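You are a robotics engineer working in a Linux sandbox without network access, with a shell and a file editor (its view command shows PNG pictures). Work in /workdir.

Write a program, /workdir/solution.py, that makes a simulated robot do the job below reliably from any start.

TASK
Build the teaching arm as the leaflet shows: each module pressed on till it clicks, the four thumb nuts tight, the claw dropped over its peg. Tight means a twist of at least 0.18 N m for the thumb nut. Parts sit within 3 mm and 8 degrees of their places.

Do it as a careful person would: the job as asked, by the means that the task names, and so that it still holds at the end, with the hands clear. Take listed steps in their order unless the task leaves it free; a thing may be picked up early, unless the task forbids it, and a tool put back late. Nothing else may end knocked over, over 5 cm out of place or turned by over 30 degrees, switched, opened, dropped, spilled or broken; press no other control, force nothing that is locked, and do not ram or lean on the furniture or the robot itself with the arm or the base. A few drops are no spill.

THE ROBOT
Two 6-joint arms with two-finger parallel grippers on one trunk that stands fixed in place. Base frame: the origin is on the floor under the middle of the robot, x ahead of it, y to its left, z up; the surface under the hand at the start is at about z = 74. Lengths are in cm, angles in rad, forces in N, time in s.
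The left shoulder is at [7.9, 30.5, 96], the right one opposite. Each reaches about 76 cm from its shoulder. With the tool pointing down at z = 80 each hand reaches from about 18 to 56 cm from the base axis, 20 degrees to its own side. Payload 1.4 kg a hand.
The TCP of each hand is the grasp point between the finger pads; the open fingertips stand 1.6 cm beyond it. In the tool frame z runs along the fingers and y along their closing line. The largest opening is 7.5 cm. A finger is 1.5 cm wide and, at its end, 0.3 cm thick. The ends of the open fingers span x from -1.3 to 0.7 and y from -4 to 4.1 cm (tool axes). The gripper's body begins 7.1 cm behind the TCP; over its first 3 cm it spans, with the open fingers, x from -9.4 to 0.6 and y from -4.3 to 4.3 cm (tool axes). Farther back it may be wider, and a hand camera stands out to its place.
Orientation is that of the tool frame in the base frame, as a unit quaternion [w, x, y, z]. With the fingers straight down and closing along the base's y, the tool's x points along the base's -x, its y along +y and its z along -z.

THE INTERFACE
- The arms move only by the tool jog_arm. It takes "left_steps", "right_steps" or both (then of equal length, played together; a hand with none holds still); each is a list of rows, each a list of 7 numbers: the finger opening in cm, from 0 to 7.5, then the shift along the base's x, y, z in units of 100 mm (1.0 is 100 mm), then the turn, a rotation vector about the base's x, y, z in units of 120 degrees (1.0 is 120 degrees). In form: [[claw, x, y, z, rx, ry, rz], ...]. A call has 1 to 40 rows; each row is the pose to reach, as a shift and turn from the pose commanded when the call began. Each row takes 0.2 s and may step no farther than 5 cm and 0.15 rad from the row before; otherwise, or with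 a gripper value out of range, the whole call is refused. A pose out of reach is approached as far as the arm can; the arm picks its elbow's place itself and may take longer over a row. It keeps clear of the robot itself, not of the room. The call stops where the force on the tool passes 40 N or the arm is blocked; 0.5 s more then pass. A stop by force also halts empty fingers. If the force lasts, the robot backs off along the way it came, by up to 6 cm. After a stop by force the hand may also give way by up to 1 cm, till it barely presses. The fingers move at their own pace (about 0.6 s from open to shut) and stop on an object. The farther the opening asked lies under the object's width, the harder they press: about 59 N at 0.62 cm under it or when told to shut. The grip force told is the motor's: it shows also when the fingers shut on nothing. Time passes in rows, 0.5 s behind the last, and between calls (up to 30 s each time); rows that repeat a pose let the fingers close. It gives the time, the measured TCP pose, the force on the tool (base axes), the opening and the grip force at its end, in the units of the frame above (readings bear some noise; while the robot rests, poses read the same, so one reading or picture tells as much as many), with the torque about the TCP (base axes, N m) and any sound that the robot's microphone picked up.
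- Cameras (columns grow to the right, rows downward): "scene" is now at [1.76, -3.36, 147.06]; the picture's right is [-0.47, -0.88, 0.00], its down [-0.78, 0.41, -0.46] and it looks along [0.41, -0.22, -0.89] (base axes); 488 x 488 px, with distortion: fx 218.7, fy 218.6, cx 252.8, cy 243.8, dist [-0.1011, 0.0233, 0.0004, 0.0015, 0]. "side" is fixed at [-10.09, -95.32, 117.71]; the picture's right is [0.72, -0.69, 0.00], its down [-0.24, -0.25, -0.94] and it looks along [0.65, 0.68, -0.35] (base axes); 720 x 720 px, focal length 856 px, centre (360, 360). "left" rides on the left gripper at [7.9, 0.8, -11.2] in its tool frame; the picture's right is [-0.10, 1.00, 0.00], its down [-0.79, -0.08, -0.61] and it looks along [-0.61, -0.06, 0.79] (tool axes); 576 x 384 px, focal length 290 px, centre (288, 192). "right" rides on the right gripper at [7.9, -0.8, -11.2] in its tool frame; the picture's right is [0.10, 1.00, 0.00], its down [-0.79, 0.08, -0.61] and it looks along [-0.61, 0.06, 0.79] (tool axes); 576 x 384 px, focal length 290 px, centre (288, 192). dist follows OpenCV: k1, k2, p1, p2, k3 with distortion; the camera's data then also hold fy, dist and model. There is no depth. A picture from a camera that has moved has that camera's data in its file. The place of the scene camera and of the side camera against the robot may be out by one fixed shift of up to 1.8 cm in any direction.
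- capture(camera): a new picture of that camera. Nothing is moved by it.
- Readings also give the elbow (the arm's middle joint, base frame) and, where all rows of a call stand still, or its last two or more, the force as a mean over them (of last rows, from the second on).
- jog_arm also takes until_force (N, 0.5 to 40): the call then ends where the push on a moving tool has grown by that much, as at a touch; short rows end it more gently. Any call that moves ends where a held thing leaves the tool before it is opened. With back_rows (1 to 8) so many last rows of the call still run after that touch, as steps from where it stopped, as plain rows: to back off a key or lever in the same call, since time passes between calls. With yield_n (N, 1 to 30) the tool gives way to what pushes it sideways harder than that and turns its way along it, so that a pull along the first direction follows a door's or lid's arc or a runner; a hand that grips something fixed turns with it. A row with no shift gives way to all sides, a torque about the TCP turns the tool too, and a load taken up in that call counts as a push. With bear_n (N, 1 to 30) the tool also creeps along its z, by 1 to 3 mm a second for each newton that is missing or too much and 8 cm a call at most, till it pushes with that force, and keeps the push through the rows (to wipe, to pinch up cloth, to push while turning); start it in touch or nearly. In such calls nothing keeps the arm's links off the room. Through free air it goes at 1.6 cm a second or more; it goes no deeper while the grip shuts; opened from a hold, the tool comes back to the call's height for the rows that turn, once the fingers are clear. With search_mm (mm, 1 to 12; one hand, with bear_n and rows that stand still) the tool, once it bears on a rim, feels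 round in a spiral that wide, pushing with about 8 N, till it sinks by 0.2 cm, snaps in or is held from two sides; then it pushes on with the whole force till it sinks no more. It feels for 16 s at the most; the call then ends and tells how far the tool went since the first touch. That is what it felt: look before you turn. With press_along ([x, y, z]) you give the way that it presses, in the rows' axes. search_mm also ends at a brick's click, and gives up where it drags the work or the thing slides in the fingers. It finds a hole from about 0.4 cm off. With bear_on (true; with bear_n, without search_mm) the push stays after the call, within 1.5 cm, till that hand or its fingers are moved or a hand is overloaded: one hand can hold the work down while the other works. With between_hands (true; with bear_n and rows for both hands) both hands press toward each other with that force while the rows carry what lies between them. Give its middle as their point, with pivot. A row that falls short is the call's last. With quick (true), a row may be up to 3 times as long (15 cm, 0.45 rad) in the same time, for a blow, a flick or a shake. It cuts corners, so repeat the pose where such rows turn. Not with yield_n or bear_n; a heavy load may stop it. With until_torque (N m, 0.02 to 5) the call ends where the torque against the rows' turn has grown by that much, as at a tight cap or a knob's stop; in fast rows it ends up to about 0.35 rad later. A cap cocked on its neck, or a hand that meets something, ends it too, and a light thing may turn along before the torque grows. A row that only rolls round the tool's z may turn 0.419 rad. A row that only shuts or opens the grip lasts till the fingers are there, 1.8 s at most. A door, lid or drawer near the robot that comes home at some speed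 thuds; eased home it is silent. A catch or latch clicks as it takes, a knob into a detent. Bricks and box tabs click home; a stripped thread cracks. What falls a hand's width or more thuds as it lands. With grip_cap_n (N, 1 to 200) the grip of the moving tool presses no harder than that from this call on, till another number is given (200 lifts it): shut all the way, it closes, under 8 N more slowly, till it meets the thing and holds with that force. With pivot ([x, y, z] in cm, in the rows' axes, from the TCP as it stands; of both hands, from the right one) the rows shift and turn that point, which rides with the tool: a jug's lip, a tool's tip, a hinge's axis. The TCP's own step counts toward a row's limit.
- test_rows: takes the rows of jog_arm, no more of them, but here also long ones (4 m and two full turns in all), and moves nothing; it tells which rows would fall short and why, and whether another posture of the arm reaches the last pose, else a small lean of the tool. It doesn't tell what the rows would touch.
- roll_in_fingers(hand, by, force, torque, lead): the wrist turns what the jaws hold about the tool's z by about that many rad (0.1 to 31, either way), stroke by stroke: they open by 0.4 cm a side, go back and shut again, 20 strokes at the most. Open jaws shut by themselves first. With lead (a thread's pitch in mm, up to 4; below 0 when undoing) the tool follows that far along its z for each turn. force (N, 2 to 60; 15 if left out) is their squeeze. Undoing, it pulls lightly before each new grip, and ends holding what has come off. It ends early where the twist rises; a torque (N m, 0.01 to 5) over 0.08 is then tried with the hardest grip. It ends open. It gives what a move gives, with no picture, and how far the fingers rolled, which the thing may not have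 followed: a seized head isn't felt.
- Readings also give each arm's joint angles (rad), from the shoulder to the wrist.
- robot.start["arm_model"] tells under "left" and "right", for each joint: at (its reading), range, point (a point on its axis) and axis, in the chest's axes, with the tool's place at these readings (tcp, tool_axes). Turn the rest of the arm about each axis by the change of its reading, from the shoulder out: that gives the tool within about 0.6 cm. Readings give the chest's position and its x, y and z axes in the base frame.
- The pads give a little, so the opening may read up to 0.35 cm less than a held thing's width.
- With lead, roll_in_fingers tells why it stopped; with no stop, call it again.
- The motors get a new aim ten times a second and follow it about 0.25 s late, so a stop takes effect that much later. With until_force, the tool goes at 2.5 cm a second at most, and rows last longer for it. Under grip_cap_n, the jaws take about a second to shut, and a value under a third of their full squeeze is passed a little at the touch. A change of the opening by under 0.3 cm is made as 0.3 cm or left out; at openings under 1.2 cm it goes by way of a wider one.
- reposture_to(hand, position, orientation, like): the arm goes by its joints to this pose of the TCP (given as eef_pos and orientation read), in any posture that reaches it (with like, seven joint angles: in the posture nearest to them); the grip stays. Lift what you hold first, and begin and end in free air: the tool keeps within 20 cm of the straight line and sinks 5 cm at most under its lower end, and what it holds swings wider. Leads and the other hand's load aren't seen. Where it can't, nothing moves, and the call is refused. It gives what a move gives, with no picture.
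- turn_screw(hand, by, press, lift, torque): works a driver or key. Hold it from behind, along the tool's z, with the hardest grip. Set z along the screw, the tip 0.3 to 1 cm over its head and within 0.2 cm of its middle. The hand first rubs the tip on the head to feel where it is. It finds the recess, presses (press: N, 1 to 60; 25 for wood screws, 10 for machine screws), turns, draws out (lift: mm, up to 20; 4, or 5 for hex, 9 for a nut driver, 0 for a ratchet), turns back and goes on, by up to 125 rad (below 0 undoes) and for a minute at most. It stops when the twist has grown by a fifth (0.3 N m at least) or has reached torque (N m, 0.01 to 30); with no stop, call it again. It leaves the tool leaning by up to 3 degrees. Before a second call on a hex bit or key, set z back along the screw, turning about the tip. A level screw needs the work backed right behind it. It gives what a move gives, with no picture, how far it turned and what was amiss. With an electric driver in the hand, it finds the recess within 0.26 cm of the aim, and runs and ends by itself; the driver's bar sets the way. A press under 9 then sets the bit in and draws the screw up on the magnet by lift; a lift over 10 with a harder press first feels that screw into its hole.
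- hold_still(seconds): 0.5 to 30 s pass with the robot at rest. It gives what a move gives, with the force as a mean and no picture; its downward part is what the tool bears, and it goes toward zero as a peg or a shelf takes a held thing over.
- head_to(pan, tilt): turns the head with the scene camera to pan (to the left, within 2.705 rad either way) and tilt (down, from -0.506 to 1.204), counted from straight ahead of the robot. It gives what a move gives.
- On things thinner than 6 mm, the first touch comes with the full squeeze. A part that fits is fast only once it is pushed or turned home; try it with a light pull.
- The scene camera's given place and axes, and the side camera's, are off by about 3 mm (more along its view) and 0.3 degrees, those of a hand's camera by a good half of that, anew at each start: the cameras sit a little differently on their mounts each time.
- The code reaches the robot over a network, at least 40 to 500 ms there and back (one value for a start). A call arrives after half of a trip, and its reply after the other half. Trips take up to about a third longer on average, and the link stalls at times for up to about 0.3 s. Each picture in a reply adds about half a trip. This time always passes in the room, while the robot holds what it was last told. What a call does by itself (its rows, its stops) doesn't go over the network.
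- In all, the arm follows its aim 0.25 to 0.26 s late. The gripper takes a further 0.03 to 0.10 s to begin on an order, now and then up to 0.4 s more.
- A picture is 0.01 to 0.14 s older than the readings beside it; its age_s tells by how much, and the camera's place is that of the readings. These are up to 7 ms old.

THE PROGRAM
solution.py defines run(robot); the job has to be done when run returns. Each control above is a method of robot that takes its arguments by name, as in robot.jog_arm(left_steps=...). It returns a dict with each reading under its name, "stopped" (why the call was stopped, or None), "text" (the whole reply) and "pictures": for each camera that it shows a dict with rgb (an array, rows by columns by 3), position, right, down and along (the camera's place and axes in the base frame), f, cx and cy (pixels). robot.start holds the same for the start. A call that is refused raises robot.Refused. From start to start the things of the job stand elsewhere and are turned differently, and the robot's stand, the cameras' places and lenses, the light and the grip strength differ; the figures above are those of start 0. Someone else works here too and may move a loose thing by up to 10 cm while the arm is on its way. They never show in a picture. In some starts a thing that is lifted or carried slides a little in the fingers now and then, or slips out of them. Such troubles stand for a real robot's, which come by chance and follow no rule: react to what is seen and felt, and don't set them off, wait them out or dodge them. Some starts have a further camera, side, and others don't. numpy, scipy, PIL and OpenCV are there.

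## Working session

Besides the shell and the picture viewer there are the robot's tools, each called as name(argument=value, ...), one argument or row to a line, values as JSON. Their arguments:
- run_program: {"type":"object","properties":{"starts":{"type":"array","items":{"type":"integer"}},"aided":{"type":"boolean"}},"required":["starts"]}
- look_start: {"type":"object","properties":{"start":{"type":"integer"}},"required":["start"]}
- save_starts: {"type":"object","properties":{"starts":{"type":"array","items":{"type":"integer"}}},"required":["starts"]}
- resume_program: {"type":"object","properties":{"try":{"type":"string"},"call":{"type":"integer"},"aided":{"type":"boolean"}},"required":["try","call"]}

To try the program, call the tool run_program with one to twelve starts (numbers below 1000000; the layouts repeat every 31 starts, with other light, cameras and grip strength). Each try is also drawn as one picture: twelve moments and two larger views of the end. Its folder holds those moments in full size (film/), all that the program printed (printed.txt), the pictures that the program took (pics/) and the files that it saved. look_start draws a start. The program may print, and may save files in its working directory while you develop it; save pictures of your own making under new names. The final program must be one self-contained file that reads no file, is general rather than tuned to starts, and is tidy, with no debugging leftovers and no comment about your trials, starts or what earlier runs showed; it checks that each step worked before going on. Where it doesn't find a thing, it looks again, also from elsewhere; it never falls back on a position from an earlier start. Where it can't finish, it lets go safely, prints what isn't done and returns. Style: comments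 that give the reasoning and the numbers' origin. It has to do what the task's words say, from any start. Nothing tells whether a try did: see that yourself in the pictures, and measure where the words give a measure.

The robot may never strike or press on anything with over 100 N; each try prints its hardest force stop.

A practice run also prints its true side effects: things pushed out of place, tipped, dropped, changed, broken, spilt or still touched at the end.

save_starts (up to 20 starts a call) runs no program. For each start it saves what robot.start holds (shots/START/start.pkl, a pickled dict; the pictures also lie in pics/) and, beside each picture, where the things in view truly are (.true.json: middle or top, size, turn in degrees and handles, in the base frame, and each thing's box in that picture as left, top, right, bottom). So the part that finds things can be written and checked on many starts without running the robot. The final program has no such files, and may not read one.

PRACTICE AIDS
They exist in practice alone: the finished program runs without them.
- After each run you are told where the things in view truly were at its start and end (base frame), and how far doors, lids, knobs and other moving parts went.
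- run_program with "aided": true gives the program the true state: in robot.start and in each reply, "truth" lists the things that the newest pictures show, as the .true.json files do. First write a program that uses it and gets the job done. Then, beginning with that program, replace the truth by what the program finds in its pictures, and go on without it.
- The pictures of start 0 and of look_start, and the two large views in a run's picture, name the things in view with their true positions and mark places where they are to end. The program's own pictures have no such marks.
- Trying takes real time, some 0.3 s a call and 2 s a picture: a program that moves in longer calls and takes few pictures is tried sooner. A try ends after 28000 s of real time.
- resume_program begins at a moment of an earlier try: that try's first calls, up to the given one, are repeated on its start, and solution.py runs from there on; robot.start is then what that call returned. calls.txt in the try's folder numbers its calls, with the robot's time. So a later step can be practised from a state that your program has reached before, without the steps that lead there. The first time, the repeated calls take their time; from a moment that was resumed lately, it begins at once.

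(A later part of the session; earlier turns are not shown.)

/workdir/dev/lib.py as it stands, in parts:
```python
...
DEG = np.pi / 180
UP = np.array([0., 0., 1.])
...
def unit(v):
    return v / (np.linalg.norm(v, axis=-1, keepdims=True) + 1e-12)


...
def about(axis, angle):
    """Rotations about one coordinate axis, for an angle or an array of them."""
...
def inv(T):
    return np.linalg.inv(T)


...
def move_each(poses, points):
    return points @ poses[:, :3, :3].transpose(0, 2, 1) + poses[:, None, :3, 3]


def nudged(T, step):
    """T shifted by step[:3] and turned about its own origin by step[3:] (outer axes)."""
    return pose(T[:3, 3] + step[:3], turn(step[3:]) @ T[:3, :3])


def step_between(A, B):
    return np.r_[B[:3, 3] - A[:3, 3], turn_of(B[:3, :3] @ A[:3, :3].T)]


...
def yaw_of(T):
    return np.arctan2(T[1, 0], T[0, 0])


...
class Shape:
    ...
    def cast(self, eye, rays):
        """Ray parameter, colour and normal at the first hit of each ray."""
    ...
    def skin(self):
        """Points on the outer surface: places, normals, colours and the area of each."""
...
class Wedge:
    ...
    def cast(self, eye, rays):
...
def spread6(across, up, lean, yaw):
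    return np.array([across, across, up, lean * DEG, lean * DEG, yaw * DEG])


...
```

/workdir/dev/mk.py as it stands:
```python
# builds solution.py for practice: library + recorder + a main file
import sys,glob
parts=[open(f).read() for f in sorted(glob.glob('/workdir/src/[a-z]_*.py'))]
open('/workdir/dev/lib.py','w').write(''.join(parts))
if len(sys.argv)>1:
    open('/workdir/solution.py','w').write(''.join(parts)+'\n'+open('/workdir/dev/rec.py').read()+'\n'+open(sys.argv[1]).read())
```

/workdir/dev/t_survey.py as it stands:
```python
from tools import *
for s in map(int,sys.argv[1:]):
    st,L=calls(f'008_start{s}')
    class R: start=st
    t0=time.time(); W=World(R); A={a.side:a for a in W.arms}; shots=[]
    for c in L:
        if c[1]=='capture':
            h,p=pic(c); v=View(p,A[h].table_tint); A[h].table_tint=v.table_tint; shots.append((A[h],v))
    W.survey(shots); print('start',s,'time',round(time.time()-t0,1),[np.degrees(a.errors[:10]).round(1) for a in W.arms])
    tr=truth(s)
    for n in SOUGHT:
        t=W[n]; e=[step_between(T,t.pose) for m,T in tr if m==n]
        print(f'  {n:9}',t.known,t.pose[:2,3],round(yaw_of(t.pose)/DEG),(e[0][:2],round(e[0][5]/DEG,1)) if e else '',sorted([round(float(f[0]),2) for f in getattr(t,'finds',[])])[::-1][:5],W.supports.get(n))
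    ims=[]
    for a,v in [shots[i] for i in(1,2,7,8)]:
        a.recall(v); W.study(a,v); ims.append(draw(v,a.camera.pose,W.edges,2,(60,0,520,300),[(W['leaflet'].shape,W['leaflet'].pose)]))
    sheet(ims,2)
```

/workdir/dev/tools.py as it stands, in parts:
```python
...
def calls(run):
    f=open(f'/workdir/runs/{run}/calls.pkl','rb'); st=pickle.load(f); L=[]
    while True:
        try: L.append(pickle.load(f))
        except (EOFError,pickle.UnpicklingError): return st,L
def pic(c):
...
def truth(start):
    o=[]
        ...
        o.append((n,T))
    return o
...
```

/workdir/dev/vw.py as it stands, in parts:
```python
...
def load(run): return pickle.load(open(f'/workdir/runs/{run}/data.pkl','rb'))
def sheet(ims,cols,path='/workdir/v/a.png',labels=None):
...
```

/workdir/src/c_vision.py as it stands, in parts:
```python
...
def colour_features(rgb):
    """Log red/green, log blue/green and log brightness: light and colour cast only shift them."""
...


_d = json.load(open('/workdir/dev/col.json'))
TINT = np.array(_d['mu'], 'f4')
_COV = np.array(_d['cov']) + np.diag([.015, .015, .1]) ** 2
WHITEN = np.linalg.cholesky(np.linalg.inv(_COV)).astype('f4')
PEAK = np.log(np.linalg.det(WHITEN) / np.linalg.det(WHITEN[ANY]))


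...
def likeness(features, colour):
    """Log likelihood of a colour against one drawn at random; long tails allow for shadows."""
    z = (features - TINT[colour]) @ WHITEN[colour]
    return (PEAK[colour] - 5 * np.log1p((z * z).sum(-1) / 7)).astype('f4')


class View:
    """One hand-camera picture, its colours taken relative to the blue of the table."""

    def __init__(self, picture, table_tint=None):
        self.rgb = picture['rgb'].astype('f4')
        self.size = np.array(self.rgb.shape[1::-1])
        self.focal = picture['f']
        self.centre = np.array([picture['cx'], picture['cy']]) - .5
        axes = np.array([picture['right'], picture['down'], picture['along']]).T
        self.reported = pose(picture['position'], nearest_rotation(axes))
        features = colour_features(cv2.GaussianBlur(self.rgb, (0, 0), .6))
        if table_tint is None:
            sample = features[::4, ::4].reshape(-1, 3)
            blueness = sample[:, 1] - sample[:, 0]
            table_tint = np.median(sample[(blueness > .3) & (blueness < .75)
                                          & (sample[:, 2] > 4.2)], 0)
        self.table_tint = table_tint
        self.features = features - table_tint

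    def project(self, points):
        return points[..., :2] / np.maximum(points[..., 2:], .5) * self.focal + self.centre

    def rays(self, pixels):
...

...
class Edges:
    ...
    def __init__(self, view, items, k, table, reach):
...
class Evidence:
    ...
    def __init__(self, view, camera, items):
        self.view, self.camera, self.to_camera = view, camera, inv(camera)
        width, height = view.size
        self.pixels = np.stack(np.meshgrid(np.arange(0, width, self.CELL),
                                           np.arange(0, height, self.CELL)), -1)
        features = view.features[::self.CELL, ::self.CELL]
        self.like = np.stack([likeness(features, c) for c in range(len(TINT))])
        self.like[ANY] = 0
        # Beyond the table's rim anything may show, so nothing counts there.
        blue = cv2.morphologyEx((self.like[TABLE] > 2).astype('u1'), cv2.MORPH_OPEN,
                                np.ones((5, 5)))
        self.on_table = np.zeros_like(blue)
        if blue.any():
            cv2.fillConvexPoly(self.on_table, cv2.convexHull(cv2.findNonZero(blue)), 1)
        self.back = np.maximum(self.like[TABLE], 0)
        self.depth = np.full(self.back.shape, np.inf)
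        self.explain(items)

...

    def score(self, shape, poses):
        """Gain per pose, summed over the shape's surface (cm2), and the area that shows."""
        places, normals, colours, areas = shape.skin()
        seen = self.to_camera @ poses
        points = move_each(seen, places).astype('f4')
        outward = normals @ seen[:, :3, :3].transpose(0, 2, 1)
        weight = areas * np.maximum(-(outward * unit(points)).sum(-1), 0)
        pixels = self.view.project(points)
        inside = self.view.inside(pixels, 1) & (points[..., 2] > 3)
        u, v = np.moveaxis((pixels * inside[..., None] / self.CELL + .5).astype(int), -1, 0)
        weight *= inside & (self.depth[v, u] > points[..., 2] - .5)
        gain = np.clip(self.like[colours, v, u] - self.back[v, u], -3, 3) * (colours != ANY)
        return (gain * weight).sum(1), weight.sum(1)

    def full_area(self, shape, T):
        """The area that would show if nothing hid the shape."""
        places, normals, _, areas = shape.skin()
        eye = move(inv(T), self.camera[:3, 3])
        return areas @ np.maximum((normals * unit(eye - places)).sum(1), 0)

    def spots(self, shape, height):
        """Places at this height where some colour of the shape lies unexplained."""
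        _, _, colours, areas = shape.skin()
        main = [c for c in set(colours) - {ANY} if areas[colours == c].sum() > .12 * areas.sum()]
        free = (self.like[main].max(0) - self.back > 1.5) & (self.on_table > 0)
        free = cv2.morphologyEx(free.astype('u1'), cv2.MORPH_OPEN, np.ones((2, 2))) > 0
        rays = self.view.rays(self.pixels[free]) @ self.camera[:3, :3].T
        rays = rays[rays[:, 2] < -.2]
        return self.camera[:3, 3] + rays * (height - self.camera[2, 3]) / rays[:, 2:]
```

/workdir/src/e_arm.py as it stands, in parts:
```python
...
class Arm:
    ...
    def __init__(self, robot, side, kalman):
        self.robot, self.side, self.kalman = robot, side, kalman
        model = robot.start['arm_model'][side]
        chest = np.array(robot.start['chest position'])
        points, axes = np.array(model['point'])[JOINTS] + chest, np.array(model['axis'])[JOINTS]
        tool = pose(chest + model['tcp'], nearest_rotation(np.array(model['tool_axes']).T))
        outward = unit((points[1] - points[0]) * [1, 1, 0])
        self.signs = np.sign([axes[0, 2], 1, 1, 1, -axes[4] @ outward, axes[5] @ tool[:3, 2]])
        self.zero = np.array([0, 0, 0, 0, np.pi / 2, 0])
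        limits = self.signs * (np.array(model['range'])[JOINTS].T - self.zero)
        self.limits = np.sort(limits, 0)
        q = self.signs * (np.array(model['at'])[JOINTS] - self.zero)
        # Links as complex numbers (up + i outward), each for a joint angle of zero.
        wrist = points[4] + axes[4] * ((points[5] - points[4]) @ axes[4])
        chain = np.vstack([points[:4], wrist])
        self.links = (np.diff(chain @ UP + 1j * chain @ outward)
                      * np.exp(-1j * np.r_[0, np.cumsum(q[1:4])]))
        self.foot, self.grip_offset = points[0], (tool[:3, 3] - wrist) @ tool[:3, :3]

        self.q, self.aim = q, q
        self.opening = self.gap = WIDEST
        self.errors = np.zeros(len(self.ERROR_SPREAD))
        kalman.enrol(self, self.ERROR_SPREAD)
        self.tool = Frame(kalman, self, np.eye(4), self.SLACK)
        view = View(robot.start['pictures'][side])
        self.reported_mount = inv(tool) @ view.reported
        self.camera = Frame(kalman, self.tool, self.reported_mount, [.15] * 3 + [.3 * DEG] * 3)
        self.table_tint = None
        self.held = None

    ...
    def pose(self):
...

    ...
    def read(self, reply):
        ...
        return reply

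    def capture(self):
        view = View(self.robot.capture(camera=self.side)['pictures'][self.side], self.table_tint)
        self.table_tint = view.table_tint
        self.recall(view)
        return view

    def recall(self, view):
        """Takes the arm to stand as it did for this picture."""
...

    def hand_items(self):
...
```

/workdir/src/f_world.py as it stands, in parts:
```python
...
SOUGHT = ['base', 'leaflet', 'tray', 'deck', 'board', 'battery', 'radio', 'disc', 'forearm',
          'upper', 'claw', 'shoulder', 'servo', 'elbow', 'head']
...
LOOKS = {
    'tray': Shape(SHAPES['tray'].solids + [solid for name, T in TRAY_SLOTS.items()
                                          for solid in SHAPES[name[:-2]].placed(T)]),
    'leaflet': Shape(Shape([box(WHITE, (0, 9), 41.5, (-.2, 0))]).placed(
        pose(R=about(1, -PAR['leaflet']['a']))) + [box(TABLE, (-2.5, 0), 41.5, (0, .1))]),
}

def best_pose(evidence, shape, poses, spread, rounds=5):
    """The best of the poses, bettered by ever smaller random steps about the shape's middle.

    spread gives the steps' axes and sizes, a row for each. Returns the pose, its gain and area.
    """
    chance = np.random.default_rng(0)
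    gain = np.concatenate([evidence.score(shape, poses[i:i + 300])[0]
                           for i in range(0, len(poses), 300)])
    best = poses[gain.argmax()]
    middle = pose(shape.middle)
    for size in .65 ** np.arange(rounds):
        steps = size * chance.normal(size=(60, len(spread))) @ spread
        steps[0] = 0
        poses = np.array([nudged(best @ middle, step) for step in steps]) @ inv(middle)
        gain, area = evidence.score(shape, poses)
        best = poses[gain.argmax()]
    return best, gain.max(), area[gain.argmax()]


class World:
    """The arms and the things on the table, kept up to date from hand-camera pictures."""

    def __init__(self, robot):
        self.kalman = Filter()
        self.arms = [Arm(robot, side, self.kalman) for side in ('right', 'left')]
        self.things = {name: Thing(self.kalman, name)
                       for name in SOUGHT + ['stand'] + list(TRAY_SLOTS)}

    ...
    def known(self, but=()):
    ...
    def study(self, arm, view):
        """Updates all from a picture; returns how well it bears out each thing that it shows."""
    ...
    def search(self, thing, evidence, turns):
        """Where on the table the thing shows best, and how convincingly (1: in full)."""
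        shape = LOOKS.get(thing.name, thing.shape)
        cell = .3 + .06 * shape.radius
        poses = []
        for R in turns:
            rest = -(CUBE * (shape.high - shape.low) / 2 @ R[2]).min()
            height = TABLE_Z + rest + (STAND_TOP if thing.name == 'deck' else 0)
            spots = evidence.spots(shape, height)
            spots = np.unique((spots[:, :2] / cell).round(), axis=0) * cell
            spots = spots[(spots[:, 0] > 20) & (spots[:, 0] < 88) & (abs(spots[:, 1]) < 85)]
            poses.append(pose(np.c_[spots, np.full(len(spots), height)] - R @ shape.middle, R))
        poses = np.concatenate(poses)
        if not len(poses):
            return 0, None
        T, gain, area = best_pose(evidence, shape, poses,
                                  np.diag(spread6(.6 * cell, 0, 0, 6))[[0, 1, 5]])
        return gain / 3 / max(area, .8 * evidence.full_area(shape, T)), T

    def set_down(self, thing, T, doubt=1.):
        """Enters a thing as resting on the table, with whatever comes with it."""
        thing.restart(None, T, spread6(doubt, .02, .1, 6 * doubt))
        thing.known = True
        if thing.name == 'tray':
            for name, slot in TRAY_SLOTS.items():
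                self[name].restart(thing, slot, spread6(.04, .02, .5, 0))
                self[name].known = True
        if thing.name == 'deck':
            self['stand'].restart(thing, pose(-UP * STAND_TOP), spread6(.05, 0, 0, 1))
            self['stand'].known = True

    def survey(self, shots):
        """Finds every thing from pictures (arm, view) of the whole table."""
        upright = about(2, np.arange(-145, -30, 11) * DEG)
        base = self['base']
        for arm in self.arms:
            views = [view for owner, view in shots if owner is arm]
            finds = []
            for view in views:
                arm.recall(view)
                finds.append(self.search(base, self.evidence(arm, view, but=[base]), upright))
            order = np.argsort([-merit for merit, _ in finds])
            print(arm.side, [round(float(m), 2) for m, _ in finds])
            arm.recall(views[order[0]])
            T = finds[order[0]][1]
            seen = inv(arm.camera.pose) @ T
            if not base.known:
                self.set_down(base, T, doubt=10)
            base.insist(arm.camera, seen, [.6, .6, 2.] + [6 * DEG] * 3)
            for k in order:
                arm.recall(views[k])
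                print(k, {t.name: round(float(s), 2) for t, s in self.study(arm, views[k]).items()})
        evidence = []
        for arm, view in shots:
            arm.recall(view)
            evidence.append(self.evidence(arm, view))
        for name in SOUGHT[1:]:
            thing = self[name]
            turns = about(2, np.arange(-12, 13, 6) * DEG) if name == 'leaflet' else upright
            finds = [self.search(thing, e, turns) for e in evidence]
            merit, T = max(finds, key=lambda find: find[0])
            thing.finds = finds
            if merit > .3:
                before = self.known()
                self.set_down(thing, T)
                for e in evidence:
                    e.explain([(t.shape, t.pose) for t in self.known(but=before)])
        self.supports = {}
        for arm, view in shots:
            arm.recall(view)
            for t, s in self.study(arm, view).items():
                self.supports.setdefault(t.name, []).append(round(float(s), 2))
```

View /workdir/v/a.png

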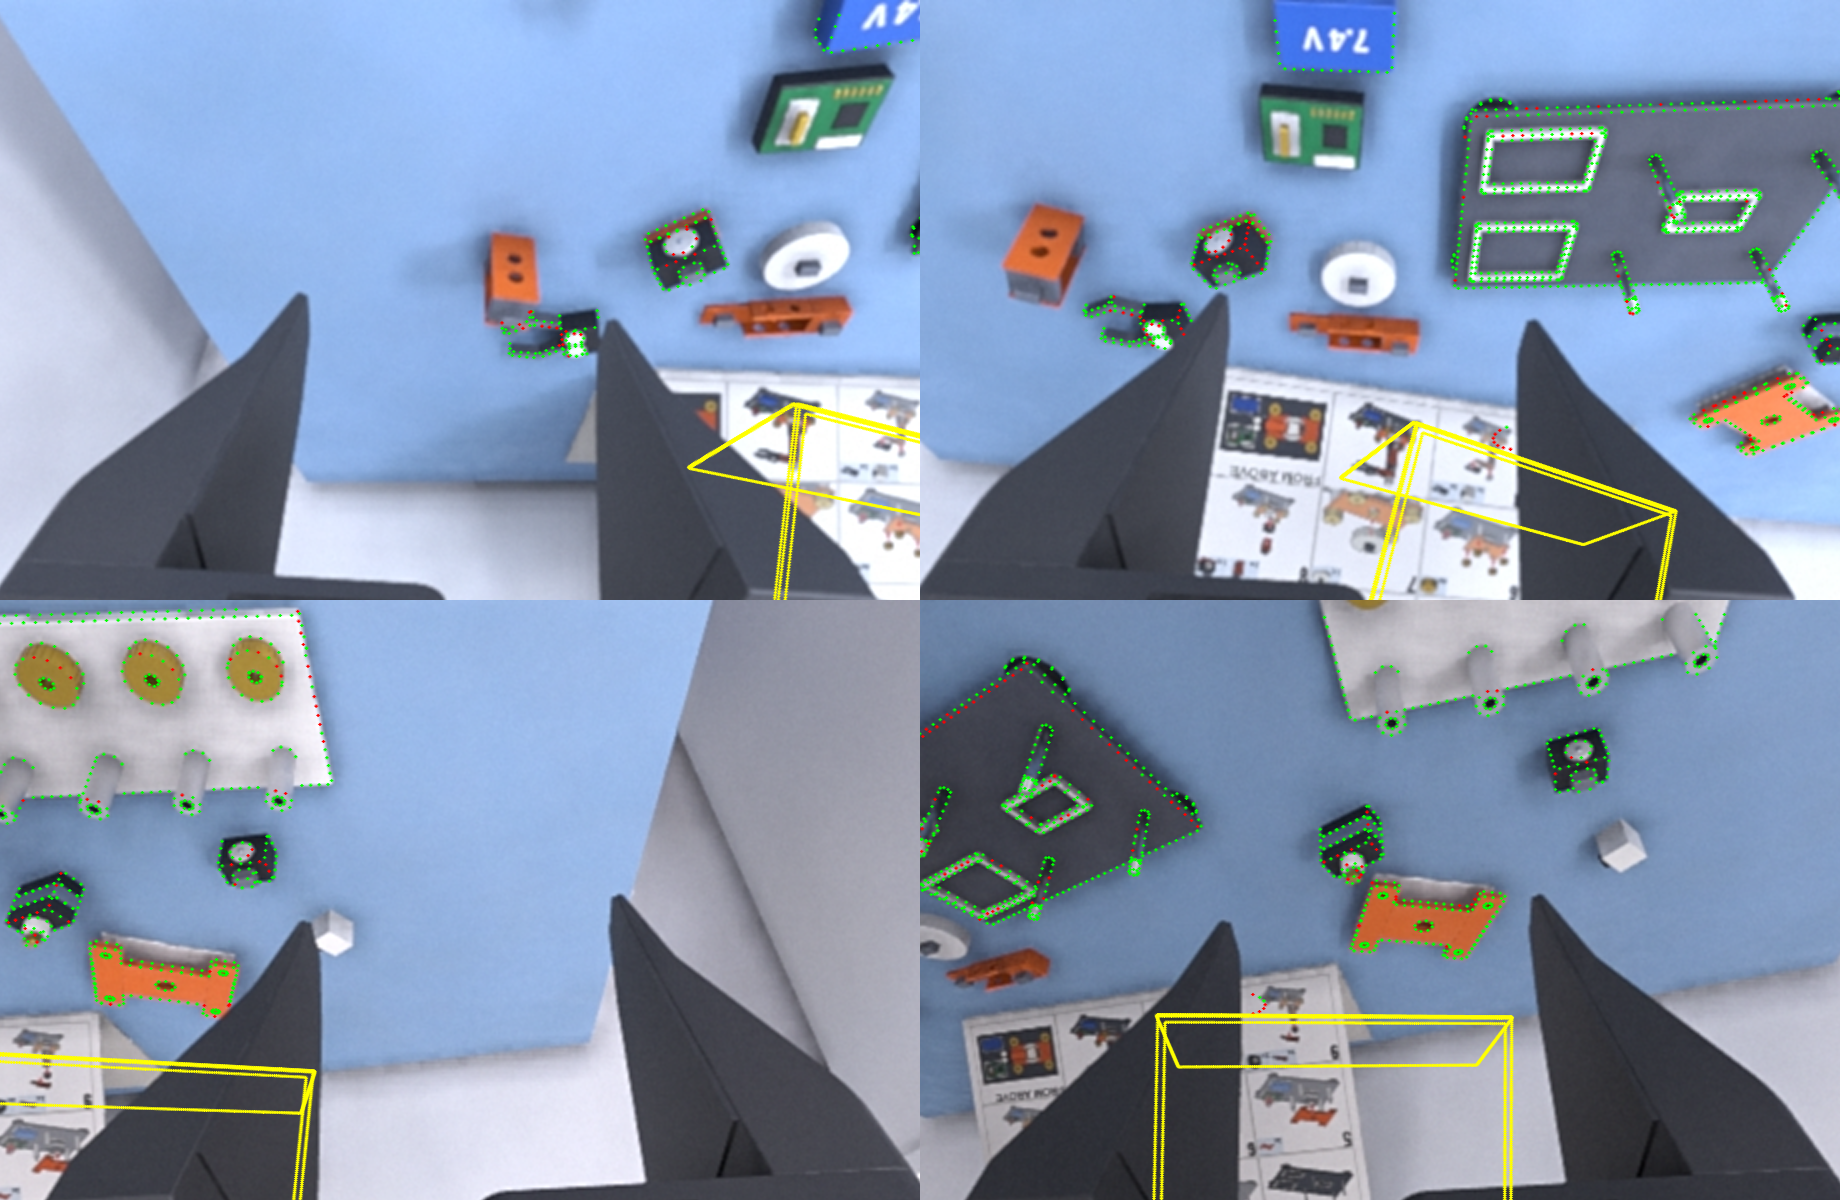

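```bash
cd /workdir/src; python - <<'E'
p='/workdir/src/c_vision.py'; s=open(p).read()
s=s.replace("_COV = np.array(_d['cov']) + np.diag([.015, .015, .1]) ** 2","_COV = np.array(_d['cov'])")
s=s.replace('''    def score(self, shape, poses):
        """Gain per pose, summed over the shape's surface (cm2), and the area that shows."""
        places, normals, colours, areas = shape.skin()
        seen = self.to_camera @ poses
        points = move_each(seen, places).astype('f4')
        outward = normals @ seen[:, :3, :3].transpose(0, 2, 1)
        weight = areas * np.maximum(-(outward * unit(points)).sum(-1), 0)
        pixels = self.view.project(points)
        inside = self.view.inside(pixels, 1) & (points[..., 2] > 3)
        u, v = np.moveaxis((pixels * inside[..., None] / self.CELL + .5).astype(int), -1, 0)
        weight *= inside & (self.depth[v, u] > points[..., 2] - .5)
        gain = np.clip(self.like[colours, v, u] - self.back[v, u], -3, 3) * (colours != ANY)
        return (gain * weight).sum(1), weight.sum(1)
''','''    def score(self, shape, poses, thinning=1):
        """Per pose: the gain summed over the surface (cm2), the area that shows, that in all."""
        places, normals, colours, areas = (a[::thinning] for a in shape.skin())
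        seen = (self.to_camera @ poses).astype('f4')
        eyes = -(seen[:, None, :3, 3] @ seen[:, :3, :3])[:, 0]
        facing = thinning * areas * np.maximum(unit(eyes - shape.middle) @ normals.T, 0)
        x, y, z = np.moveaxis(seen[:, :3, :3] @ places.T.astype('f4') + seen[:, :3, 3:], 1, 0)
        scale = self.view.focal / self.CELL / np.maximum(z, 1)
        u = (x * scale + (self.view.centre[0] / self.CELL + .5)).astype(int)
        v = (y * scale + (self.view.centre[1] / self.CELL + .5)).astype(int)
        rows, columns = self.back.shape
        inside = (u > 0) & (u < columns) & (v > 0) & (v < rows) & (z > 3)
        cell = (v * columns + u) * inside
        weight = facing * (inside & (self.depth.take(cell) > z - .5) & (colours != ANY))
        gain = self.like.take(cell + colours * self.back.size) - self.back.take(cell)
        return (np.clip(gain, -3, 3) * weight).sum(1), weight.sum(1), facing.sum(1)
''')
a=s.index('    def full_area'); b=s.index('    def spots')
s=s[:a]+s[b:]
s=s.replace('''            cv2.fillConvexPoly(self.on_table, cv2.convexHull(cv2.findNonZero(blue)), 1)
''','''            cv2.fillConvexPoly(self.on_table, cv2.convexHull(cv2.findNonZero(blue)), 1)
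''')
open(p,'w').write(s)
p='/workdir/src/f_world.py'; s=open(p).read()
a=s.index('def best_pose'); b=s.index('class World')
s=s[:a]+'''def best_pose(evidence, shape, poses, spread, rounds=5):
    """The best of the poses in the given pictures, bettered by ever smaller random steps.

    spread gives the steps' axes and sizes, a row for each. Returns a merit (1: the whole shape
    shows in its own colours) and the pose.
    """
    def score(poses, thinning=1):
        return sum(np.array(e.score(shape, poses, thinning)) for e in evidence)

    if len(poses) > 100:
        rough = np.concatenate([score(poses[i:i + 500], 5)[0] for i in range(0, len(poses), 500)])
        poses = poses[np.argsort(-rough)[:100]]
    chance, middle = np.random.default_rng(0), pose(shape.middle)
    for size in .65 ** np.arange(rounds + 1):
        scores = score(poses)
        best, (gain, shown, whole) = poses[scores[0].argmax()], scores[:, scores[0].argmax()]
        steps = size * chance.normal(size=(40, len(spread))) @ spread
        steps[0] = 0
        poses = np.array([nudged(best @ middle, step) for step in steps]) @ inv(middle)
    return gain / 3 / max(shown, .8 * whole), best


'''+s[b:]
a=s.index('        T, gain, area = best_pose'); b=s.index('    def set_down')
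s=s[:a]+'''        return best_pose([evidence], shape, poses, np.diag(spread6(.6 * cell, 0, 0, 6))[[0, 1, 5]])

'''+s[b:]
s=s.replace('''        for name in SOUGHT[1:]:
            thing = self[name]
            turns = about(2, np.arange(-12, 13, 6) * DEG) if name == 'leaflet' else upright
            finds = [self.search(thing, e, turns) for e in evidence]
''','''        for name in SOUGHT[1:]:
            thing = self[name]
            if name == 'leaflet':
                # It stands behind the base, facing the robot.
                poses = np.array([pose(base.pose[:3, 3] + [x, y, 0], yaw=yaw * DEG)
                                  for x in range(10, 34, 2) for y in range(-15, 16, 3)
                                  for yaw in (-8, 0, 8)])
                finds = [(1, best_pose(evidence, LOOKS[name], poses,
                                       np.diag(spread6(1, 0, 0, 3))[[0, 1, 5]])[1])]
            else:
                finds = [self.search(thing, e, upright) for e in evidence]
''')
s=s.replace("            print(arm.side, [round(float(m), 2) for m, _ in finds])\n","")
s=s.replace("print(k, {t.name: round(float(s), 2) for t, s in self.study(arm, views[k]).items()})","self.study(arm, views[k])")
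open(p,'w').write(s)
import json,numpy as np
d=json.load(open('/workdir/dev/col.json')); C=np.array(d['cov'])
json.dump(d,open('/workdir/dev/col0.json','w'))
for m in range(1,14): C[m]+=np.diag([.15,.15,.25] if m in(6,7,8,9,10) else [.02,.02,.15])**2
d['cov']=C.tolist(); json.dump(d,open('/workdir/dev/col.json','w'))
E
cd ../dev; python mk.py; sed -i 's/ims.append(draw(v,a.camera.pose,W.edges,2,(60,0,520,300)/ims.append(draw(v,a.camera.pose,W.edges,1,(0,0,576,300)/; s/^    ims=\[\]/    pickle.dump((W,shots),open(f"\/workdir\/dev\/sv{s}.pkl","wb")); ims=[]/; s/    class R: start=st/    R=NS(dict(start=st))/' t_survey.py; python -m cProfile -s tottime t_survey.py 1 | head -36 | cut -c1-200
```

```text
start 1 time 8.4 [array([-1.3,  0. , -0.6,  0.2, -1.1, -1.8,  0.3,  1.7,  1.6,  0.2]), array([-1.9,  0.3, -1. , -2. , -2.3,  0.1,  0.4,  0.1,  0.7,  0.1])]
  base      True [ 51.82 -13.31] -81 (array([ 0.02, -0.71]), np.float64(-1.0)) [] [0.75, 0.66, 0.77, 0.79, 0.79, 0.77, 0.76, 0.77, 0.8]
  leaflet   True [ 74.21 -19.37] -3  [1.0] None
  tray      True [48.8 21.2] -97  [0.68, 0.68, 0.65, 0.61, 0.53] [0.78, 0.79, 0.74, 0.83, 0.84, 0.86, 0.82, 0.72]
  deck      True [72.74 10.23] -120 (array([ 0.44, -1.17]), np.float64(-1.0)) [0.67, 0.66, 0.61, 0.61, 0.6] [0.65, 0.69, 0.73, 0.76, 0.73, 0.72, 0.73]
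  board     True [ 49.3  -33.53] -88 (array([-0.3 , -0.73]), np.float64(-1.1)) [0.35, 0.27, 0.26, 0.19, 0.15] [0.78, 0.77, 0.74, 0.73, 0.74, 0.76, 0.8, 0.79]
  battery   True [ 43.92 -32.51] -85 (array([-0.28, -0.61]), np.float64(-0.9)) [0.74, 0.69, 0.68, 0.63, 0.56] [0.77, 0.81, 0.8, 0.78, 0.7, 0.78]
  radio     False [0. 0.] 0 (array([-41.3,  46.8]), np.float64(68.0)) [0.29, 0.26, 0.0, 0.0, 0.0] None
  disc      True [ 60.3  -29.91] -86 (array([-0.3 , -0.91]), np.float64(4.3)) [0.95, 0.94, 0.92, 0.92, 0.87] [0.82, 0.81, 0.81, 0.81, 0.83, 0.84, 0.82, 0.82, 0.79]
  forearm   False [0. 0.] 0  [0.28, 0.17, 0.13, 0.08, 0.05] None
  upper     False [0. 0.] 0  [0.2, 0.18, 0.17, 0.13, 0.11] None
  claw      True [ 67.4  -44.51] -82 (array([-0.66, -0.98]), np.float64(-2.5)) [0.73, 0.67, 0.64, 0.57, 0.56] [0.66, 0.67, 0.71, 0.81, 0.82]
  shoulder  True [ 58.19 -38.59] -60  [0.54, 0.44, 0.42, 0.38, 0.22] [0.8, 0.79, 0.84, 0.78, 0.75]
  servo     True [60.92  7.75] -77 (array([ 0.42, -0.85]), np.float64(-0.8)) [0.64, 0.61, 0.61, 0.6, 0.54] [0.8, 0.74, 0.79, 0.8, 0.8, 0.79, 0.77, 0.78, 0.81]
  elbow     True [59.59 23.25] -93  [0.77, 0.75, 0.73, 0.62, 0.48] [0.75, 0.75, 0.84, 0.82, 0.83, 0.82, 0.76]
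  head      True [69.15 26.47] -57  [0.86, 0.8, 0.76, 0.76, 0.5] [0.75, 0.74, 0.84, 0.83]
         3378197 function calls (3346404 primitive calls) in 9.831 seconds

   Ordered by: internal time

   ncalls  tottime  percall  cumtime  percall filename:lineno(function)
     1512    0.944    0.001    1.345    0.001 lib.py:503(score)
    74378    0.929    0.000    0.929    0.000 {method 'reduce' of 'numpy.ufunc' objects}
     1845    0.444    0.000    0.444    0.000 {method 'sort' of 'numpy.ndarray' objects}
     1694    0.442    0.000    0.673    0.000 lib.py:520(spots)
      695    0.381    0.001    0.861    0.001 lib.py:164(outline)
      581    0.348    0.001    1.394    0.002 lib.py:248(cast)
     1368    0.321    0.000    0.481    0.000 lib.py:138(cast)
    41066    0.289    0.000    0.289    0.000 {Rodrigues}
      308    0.288    0.001    0.553    0.002 lib.py:345(likeness)
     8990    0.187    0.000    0.229    0.000 _index_tricks_impl.py:344(__getitem__)
    41006    0.186    0.000    0.851    0.000 lib.py:61(nudged)
    45645    0.165    0.000    0.400    0.000 lib.py:41(pose)
     4540    0.160    0.000    0.160    0.000 {method 'take' of 'numpy.ndarray' objects}
       26    0.151    0.006    3.059    0.118 lib.py:651(fit_edges)
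     3534    0.151    0.000    0.151    0.000 {built-in method numpy._core._multiarray_umath.c_einsum}
```

```bash
cd /workdir/dev; sed -i 's/if merit > .3:/if merit > .12:/' ../src/f_world.py; python mk.py; (python t_survey.py 1 2 3 5 7 9 > a.txt &  python t_survey.py 11 14 17 21 26 29 > b.txt; wait)
cat > col2.py <<'E'
from tools import *
MATN='any table black slate grey white orange gold green red blue alu steel finger'.split()
data=[]
for s in (1,2,3,5,7,9,11,14,17,21,26,29):
    W,shots=pickle.load(open(f'sv{s}.pkl','rb'))
    for a,v in shots:
        a.recall(v); sup=W.study(a,v); kn=W.known(); Ci=inv(a.camera.pose)
        px=np.stack(np.meshgrid(np.arange(576),np.arange(300)),-1)
        d,c,n,it=cast([(t.shape,Ci@t.pose) for t in kn]+[(sh,Ci@T) for sh,T in a.hand_items()],v.rays(px),Ci@pose(UP*74)); c=c.reshape(300,576); it=it.reshape(300,576)
        good=np.isin(it,[k for k,t in enumerate(kn) if sup.get(t,0)>.62])
        P=a.camera.pose[:3,3]+(v.rays(px)@a.camera.pose[:3,:3].T)*np.minimum(d,500)[:,None]
        fg=cv2.dilate((it>=0).astype('u1'),np.ones((7,7)))>0; near=cv2.dilate(good.astype('u1'),np.ones((41,41)))>0
        for m in range(1,14):
            mask=(c==m)&(good if 1<m<13 else (~fg&near) if m==1 else it>=len(kn))
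            mask=cv2.erode(mask.astype('u1'),np.ones((3,3) if m!=13 else (15,15)))>0
            if mask.sum()>5:
                i=np.random.permutation(mask.sum())[:400]; data.append((s,a.side,m,v.features[:300][mask][i],v.rgb[:300][mask][i],v.table_tint))
pickle.dump(data,open('coldata2.pkl','wb'))
for m in (1,5,6,8,9,10):
    print(MATN[m],TINT[m])
    for s in (1,2,3,5,7,9,11,14):
        D=[d for d in data if d[0]==s and d[1]=='right' and d[2]==m]
        if D: F=np.vstack([d[3] for d in D]); print('  ',s,np.median(F,0),F.std(0),np.median(np.vstack([d[4] for d in D]),0),D[0][5])
E
python col2.py
```

```text
Traceback (most recent call last):
  File "/workdir/dev/t_survey.py", line 9, in <module>
    W.survey(shots); print('start',s,'time',round(time.time()-t0,1),[np.degrees(a.errors[:10]).round(1) for a in W.arms])
    ~~~~~~~~^^^^^^^
  File "/workdir/dev/lib.py", line 1046, in survey
    seen = inv(arm.camera.pose) @ T
           ~~~~~~~~~~~~~~~~~~~~~^~~
ValueError: matmul: Input operand 1 does not have enough dimensions (has 0, gufunc core with signature (n?,k),(k,m?)->(n?,m?) requires 1)
Traceback (most recent call last):
  File "/workdir/dev/col2.py", line 5, in <module>
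    W,shots=pickle.load(open(f'sv{s}.pkl','rb'))
                        ~~~~^^^^^^^^^^^^^^^^^^^
FileNotFoundError: [Errno 2] No such file or directory: 'sv5.pkl'
```

```bash
cd /workdir/dev; python - <<'E'
from tools import *
ims=[]
for s in (5,):
    st,L=calls(f'008_start{s}')
    for c in L:
        if c[1]=='capture':
            h,p=pic(c); v=View(p); print(h,v.table_tint); ims.append(cv2.resize(p['rgb'][:300],None,fx=.6,fy=.6,interpolation=cv2.INTER_AREA))
sheet(ims,4)
E
sed -i 's/for s in (1,2,3,5,7,9,11,14,17,21,26,29):/for s in [int(f[2:-4]) for f in glob.glob("sv*.pkl")]:/' col2.py; python col2.py
```

```text
right [-0.17  0.3   4.96]
right [-0.15  0.16  4.85]
right [-0.15  0.15  4.97]
right [-0.15  0.16  4.95]
right [-0.15  0.16  4.91]
right [-0.15  0.16  4.91]
left [-0.15  0.15  4.88]
left [-0.15  0.15  4.89]
left [-0.15  0.16  4.89]
left [-0.15  0.16  4.88]
left [-0.15  0.16  4.71]
table [-0.    0.   -0.06]
   1 [-0.    0.01 -0.06] [0.14 0.1  0.17] [148. 184. 239.] [-0.21  0.24  5.34]
   2 [ 0.01 -0.   -0.11] [0.01 0.01 0.14] [113. 131. 155.] [-0.14  0.16  5.06]
   3 [ 0.01 -0.01 -0.02] [0.01 0.01 0.1 ] [115. 135. 156.] [-0.16  0.14  4.99]
   11 [ 0.08 -0.02  0.15] [0.09 0.07 0.16] [134. 155. 179.] [-0.22  0.15  4.95]
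   14 [ 0.    0.   -0.03] [0.01 0.01 0.14] [104. 126. 155.] [-0.17  0.19  4.95]
white [ 0.19 -0.17  0.24]
   1 [ 0.18 -0.2   0.18] [0.02 0.04 0.13] [236. 243. 254.] [-0.21  0.24  5.34]
   2 [ 0.19 -0.17  0.18] [0.02 0.02 0.24] [188. 179. 177.] [-0.14  0.16  5.06]
   3 [ 0.18 -0.17  0.29] [0.01 0.01 0.19] [192. 189. 182.] [-0.16  0.14  4.99]
   11 [ 0.26 -0.19  0.44] [0.01 0.01 0.2 ] [222.5 212.  204. ] [-0.22  0.15  4.95]
   14 [ 0.19 -0.17  0.28] [0.02 0.02 0.26] [182. 177. 181.] [-0.17  0.19  4.95]
orange [ 0.76 -0.66 -0.28]
   1 [ 0.71 -0.59 -0.24] [0.04 0.1  0.2 ] [254. 149.  97.] [-0.21  0.24  5.34]
   2 [ 0.84 -0.68 -0.63] [0.1  0.18 0.33] [153.  70.  37.] [-0.14  0.16  5.06]
   3 [ 0.81 -0.69 -0.44] [0.1  0.17 0.31] [165.  80.  42.] [-0.16  0.14  4.99]
   11 [ 0.8  -0.41 -0.49] [0.06 0.08 0.12] [127.  65.  46.] [-0.22  0.15  4.95]
   14 [ 0.83 -0.64 -0.56] [0.1  0.16 0.35] [139.  65.  36.] [-0.17  0.19  4.95]
green [-0.36 -0.56 -0.57]
   1 [-0.45 -0.53 -0.65] [0.21 0.06 0.13] [ 64. 137. 100.] [-0.21  0.24  5.34]
   2 [-0.5  -0.56 -0.78] [0.19 0.06 0.17] [44. 87. 54.] [-0.14  0.16  5.06]
   3 [-0.52 -0.58 -0.63] [0.21 0.05 0.12] [ 45. 103.  62.] [-0.16  0.14  4.99]
   11 [-0.51 -0.61 -0.36] [0.21 0.05 0.1 ] [ 58. 133.  81.] [-0.22  0.15  4.95]
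   14 [-0.48 -0.55 -0.65] [0.18 0.06 0.14] [41. 93. 61.] [-0.17  0.19  4.95]
red [ 1.17 -0.02 -0.88]
   2 [ 1.12 -0.03 -0.84] [0.17 0.05 0.24] [103.  39.  43.] [-0.14  0.16  5.06]
   3 [ 1.02 -0.03 -0.66] [0.18 0.05 0.13] [121.  45.  51.] [-0.16  0.14  4.99]
   11 [ 1.2  -0.04 -0.74] [0.17 0.03 0.21] [120.  36.  41.] [-0.22  0.15  4.95]
   14 [ 1.1   0.   -0.98] [0.16 0.04 0.26] [85. 25. 33.] [-0.17  0.19  4.95]
blue [-0.25  0.39 -0.5 ]
   1 [-0.24  0.39 -0.38] [0.14 0.16 0.25] [ 72. 124. 238.] [-0.21  0.24  5.34]
   2 [-0.19  0.37 -0.6 ] [0.11 0.11 0.27] [ 45.  71. 134.] [-0.14  0.16  5.06]
   3 [-0.23  0.38 -0.41] [0.13 0.12 0.28] [ 53.  84. 148.] [-0.16  0.14  4.99]
   14 [-0.27  0.41 -0.42] [0.12 0.12 0.31] [ 44.  75. 149.] [-0.17  0.19  4.95]
```

View /workdir/v/a.png

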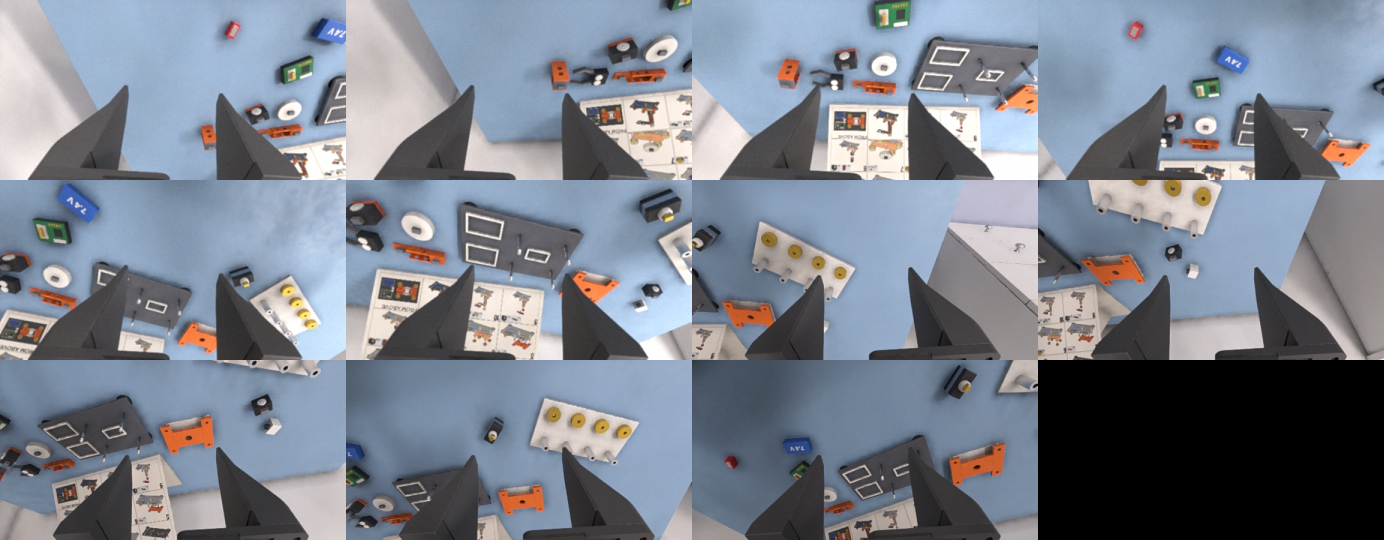

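```bash
cd /workdir/src; python - <<'E'
p='/workdir/src/c_vision.py'; s=open(p).read()
s=s.replace("PEAK = np.log(np.linalg.det(WHITEN) / np.linalg.det(WHITEN[ANY]))\n","")
s=s.replace('''    """Log likelihood of a colour against one drawn at random; long tails allow for shadows."""''','''    """Log likelihood of a colour: zero at four standard deviations, long-tailed for shadows."""''')
s=s.replace("(PEAK[colour] - 5 *","(6 - 5 *")
a=s.index("        features = colour_features(cv2.Gauss"); b=s.index("    def project")
s=s[:a]+"        self.features = colour_features(cv2.GaussianBlur(self.rgb, (0, 0), .6)) - table_tint\n\n"+s[b:]
s=s.replace("def __init__(self, picture, table_tint=None):","def __init__(self, picture, table_tint):")
open(p,'w').write(s)
p='/workdir/src/e_arm.py'; s=open(p).read()
s=s.replace("view = View(robot.start['pictures'][side])","self.table_tint = np.zeros(3, 'f4')\n        view = View(robot.start['pictures'][side], self.table_tint)")
s=s.replace("        self.table_tint = None\n","").replace("        self.table_tint = view.table_tint\n","")
open(p,'w').write(s)
p='/workdir/src/f_world.py'; s=open(p).read()
s=s.replace('''            finds = []
            for view in views:
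                arm.recall(view)
''','''            # The top rows of these pictures show mostly bare table.
            tint = np.median(np.vstack([view.features[:100:3, ::3] for view in views]), (0, 1))
            arm.table_tint = arm.table_tint + tint
            finds = []
            for view in views:
                view.features -= tint
                arm.recall(view)
''')
s=s.replace("merit > .12","merit > .3")
open(p,'w').write(s)
import json,numpy as np
d=json.load(open('/workdir/dev/col0.json')); C=np.array(d['cov'])
for m in range(1,14): C[m]+=np.diag([.08,.08,.2] if m in(6,7,8,9,10) else [.012,.012,.12])**2
d['cov']=C.tolist(); json.dump(d,open('/workdir/dev/col.json','w'))
E
cd ../dev; sed -i 's/ A\[h\].table_tint=v.table_tint;//' t_survey.py; sed -i 's/,v.table_tint))/,a.table_tint))/' col2.py; python mk.py; rm sv*.pkl; (python t_survey.py 1 2 3 5 7 9 > a.txt &  python t_survey.py 11 14 17 21 26 29 > b.txt; wait)
cat > sv_sum.py <<'E'
from tools import *
for n in SOUGHT[2:]: print(f'{n[:7]:>11}',end='')
print()
for f in sorted(glob.glob('sv*.pkl')):
    W,_=pickle.load(open(f,'rb')); s=int(f[2:-4]); tr=dict(truth(s)); B=tr['base']@inv(W['base'].pose)
    for n in SOUGHT[2:]:
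        t=W[n]; e=np.linalg.norm(step_between(tr[n],B@t.pose)[:2]) if n in tr else 0
        print(' %.2f/%.2f%s'%(max(f[0] for f in t.finds),np.median(W.supports.get(n,[0])),'!' if e>.5 and n!='claw' or e>2 else ' '),end='')
    print(s,W['leaflet'].pose[:2,3]-[0,W['base'].pose[1,3]],round(yaw_of(W['leaflet'].pose)/DEG))
E
python sv_sum.py
```

```text
       tray       deck      board    battery      radio       disc    forearm      upper       claw    shoulde      servo      elbow       head
 0.67/0.80  0.96/0.72  0.50/0.76  0.94/0.78  0.46/0.76  0.87/0.81  0.62/0.65  0.47/0.69  0.69/0.71  0.64/0.78  0.65/0.79  0.76/0.82  0.84/0.78 1 [74.23 -6.79] -3
 0.74/0.40  0.98/0.73  0.54/0.78  0.97/0.80  0.47/0.78  0.91/0.10! 0.74/0.28  0.42/0.70  0.80/0.15! 0.64/0.78  0.73/0.22! 0.72/0.35  0.96/0.24 11 [68.83  4.25] -6
 0.69/0.83  0.97/0.80  0.55/0.80  0.97/0.83  0.63/0.82  0.87/0.82  0.69/0.77  0.40/0.79  0.77/0.80  0.68/0.83  0.70/0.81  0.64/0.83  0.77/0.82 14 [65.96 -6.05] 4
 0.72/0.76  0.97/0.73  0.48/0.77  0.98/0.78  0.56/0.82  0.88/0.84  0.71/0.71  0.49/0.41  0.72/0.74  0.65/0.82  0.69/0.80  0.66/0.80  0.70/0.82 17 [73.63  1.7 ] -8
 0.76/0.83  0.94/0.74  0.53/0.76  0.97/0.76  0.59/0.83  0.89/0.82  0.67/0.79  0.33/0.75  0.77/0.77  0.65/0.82  0.71/0.81  0.69/0.83  0.89/0.79 2 [68.63 -3.08] -6
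 0.72/0.83  0.98/0.74  0.52/0.78  0.96/0.80  0.54/0.81  0.91/0.83  0.68/0.76  0.42/0.73  0.74/0.81  0.61/0.82  0.70/0.81  0.79/0.79  0.83/0.78 21 [73.15  4.44] -2
 0.72/0.85  0.97/0.80  0.58/0.79  0.97/0.83  0.63/0.84  0.85/0.85  0.66/0.74  0.39/0.79  0.79/0.81  0.60/0.84  0.72/0.82  0.67/0.84  0.69/0.84 26 [66.74 -0.54] 4
 0.67/0.83  0.96/0.79  0.57/0.78  0.95/0.83  0.63/0.85  0.87/0.85  0.61/0.73  0.45/0.79  0.76/0.80  0.66/0.83  0.77/0.83  0.70/0.84  0.76/0.80 29 [71.23  4.65] -1
 0.71/0.84  0.96/0.77  0.52/0.74  0.96/0.81  0.46/0.82  0.86/0.81  0.78/0.72  0.43/0.76  0.73/0.80  0.60/0.82  0.82/0.81  0.73/0.82  0.75/0.82 3 [67.52  0.69] -3
 0.72/0.82  0.97/0.75  0.51/0.74  0.97/0.77  0.49/0.78  0.88/0.82  0.57/0.66  0.42/0.69  0.81/0.78  0.67/0.77  0.73/0.80  0.68/0.82  0.79/0.73 5 [66.39 -9.11] 3
 0.63/0.84  0.97/0.80  0.59/0.76  0.96/0.84  0.55/0.82  0.85/0.84  0.59/0.76  0.36/0.80  0.77/0.81  0.61/0.83  0.72/0.82  0.65/0.84  0.64/0.82 7 [68.53  1.25] -2
 0.69/0.83  0.97/0.79  0.53/0.80  0.97/0.83  0.56/0.80  0.87/0.84  0.71/0.74  0.36/0.77  0.74/0.81  0.64/0.82  0.73/0.82  0.74/0.86  0.67/0.79 9 [72.92 -3.13] 0
```

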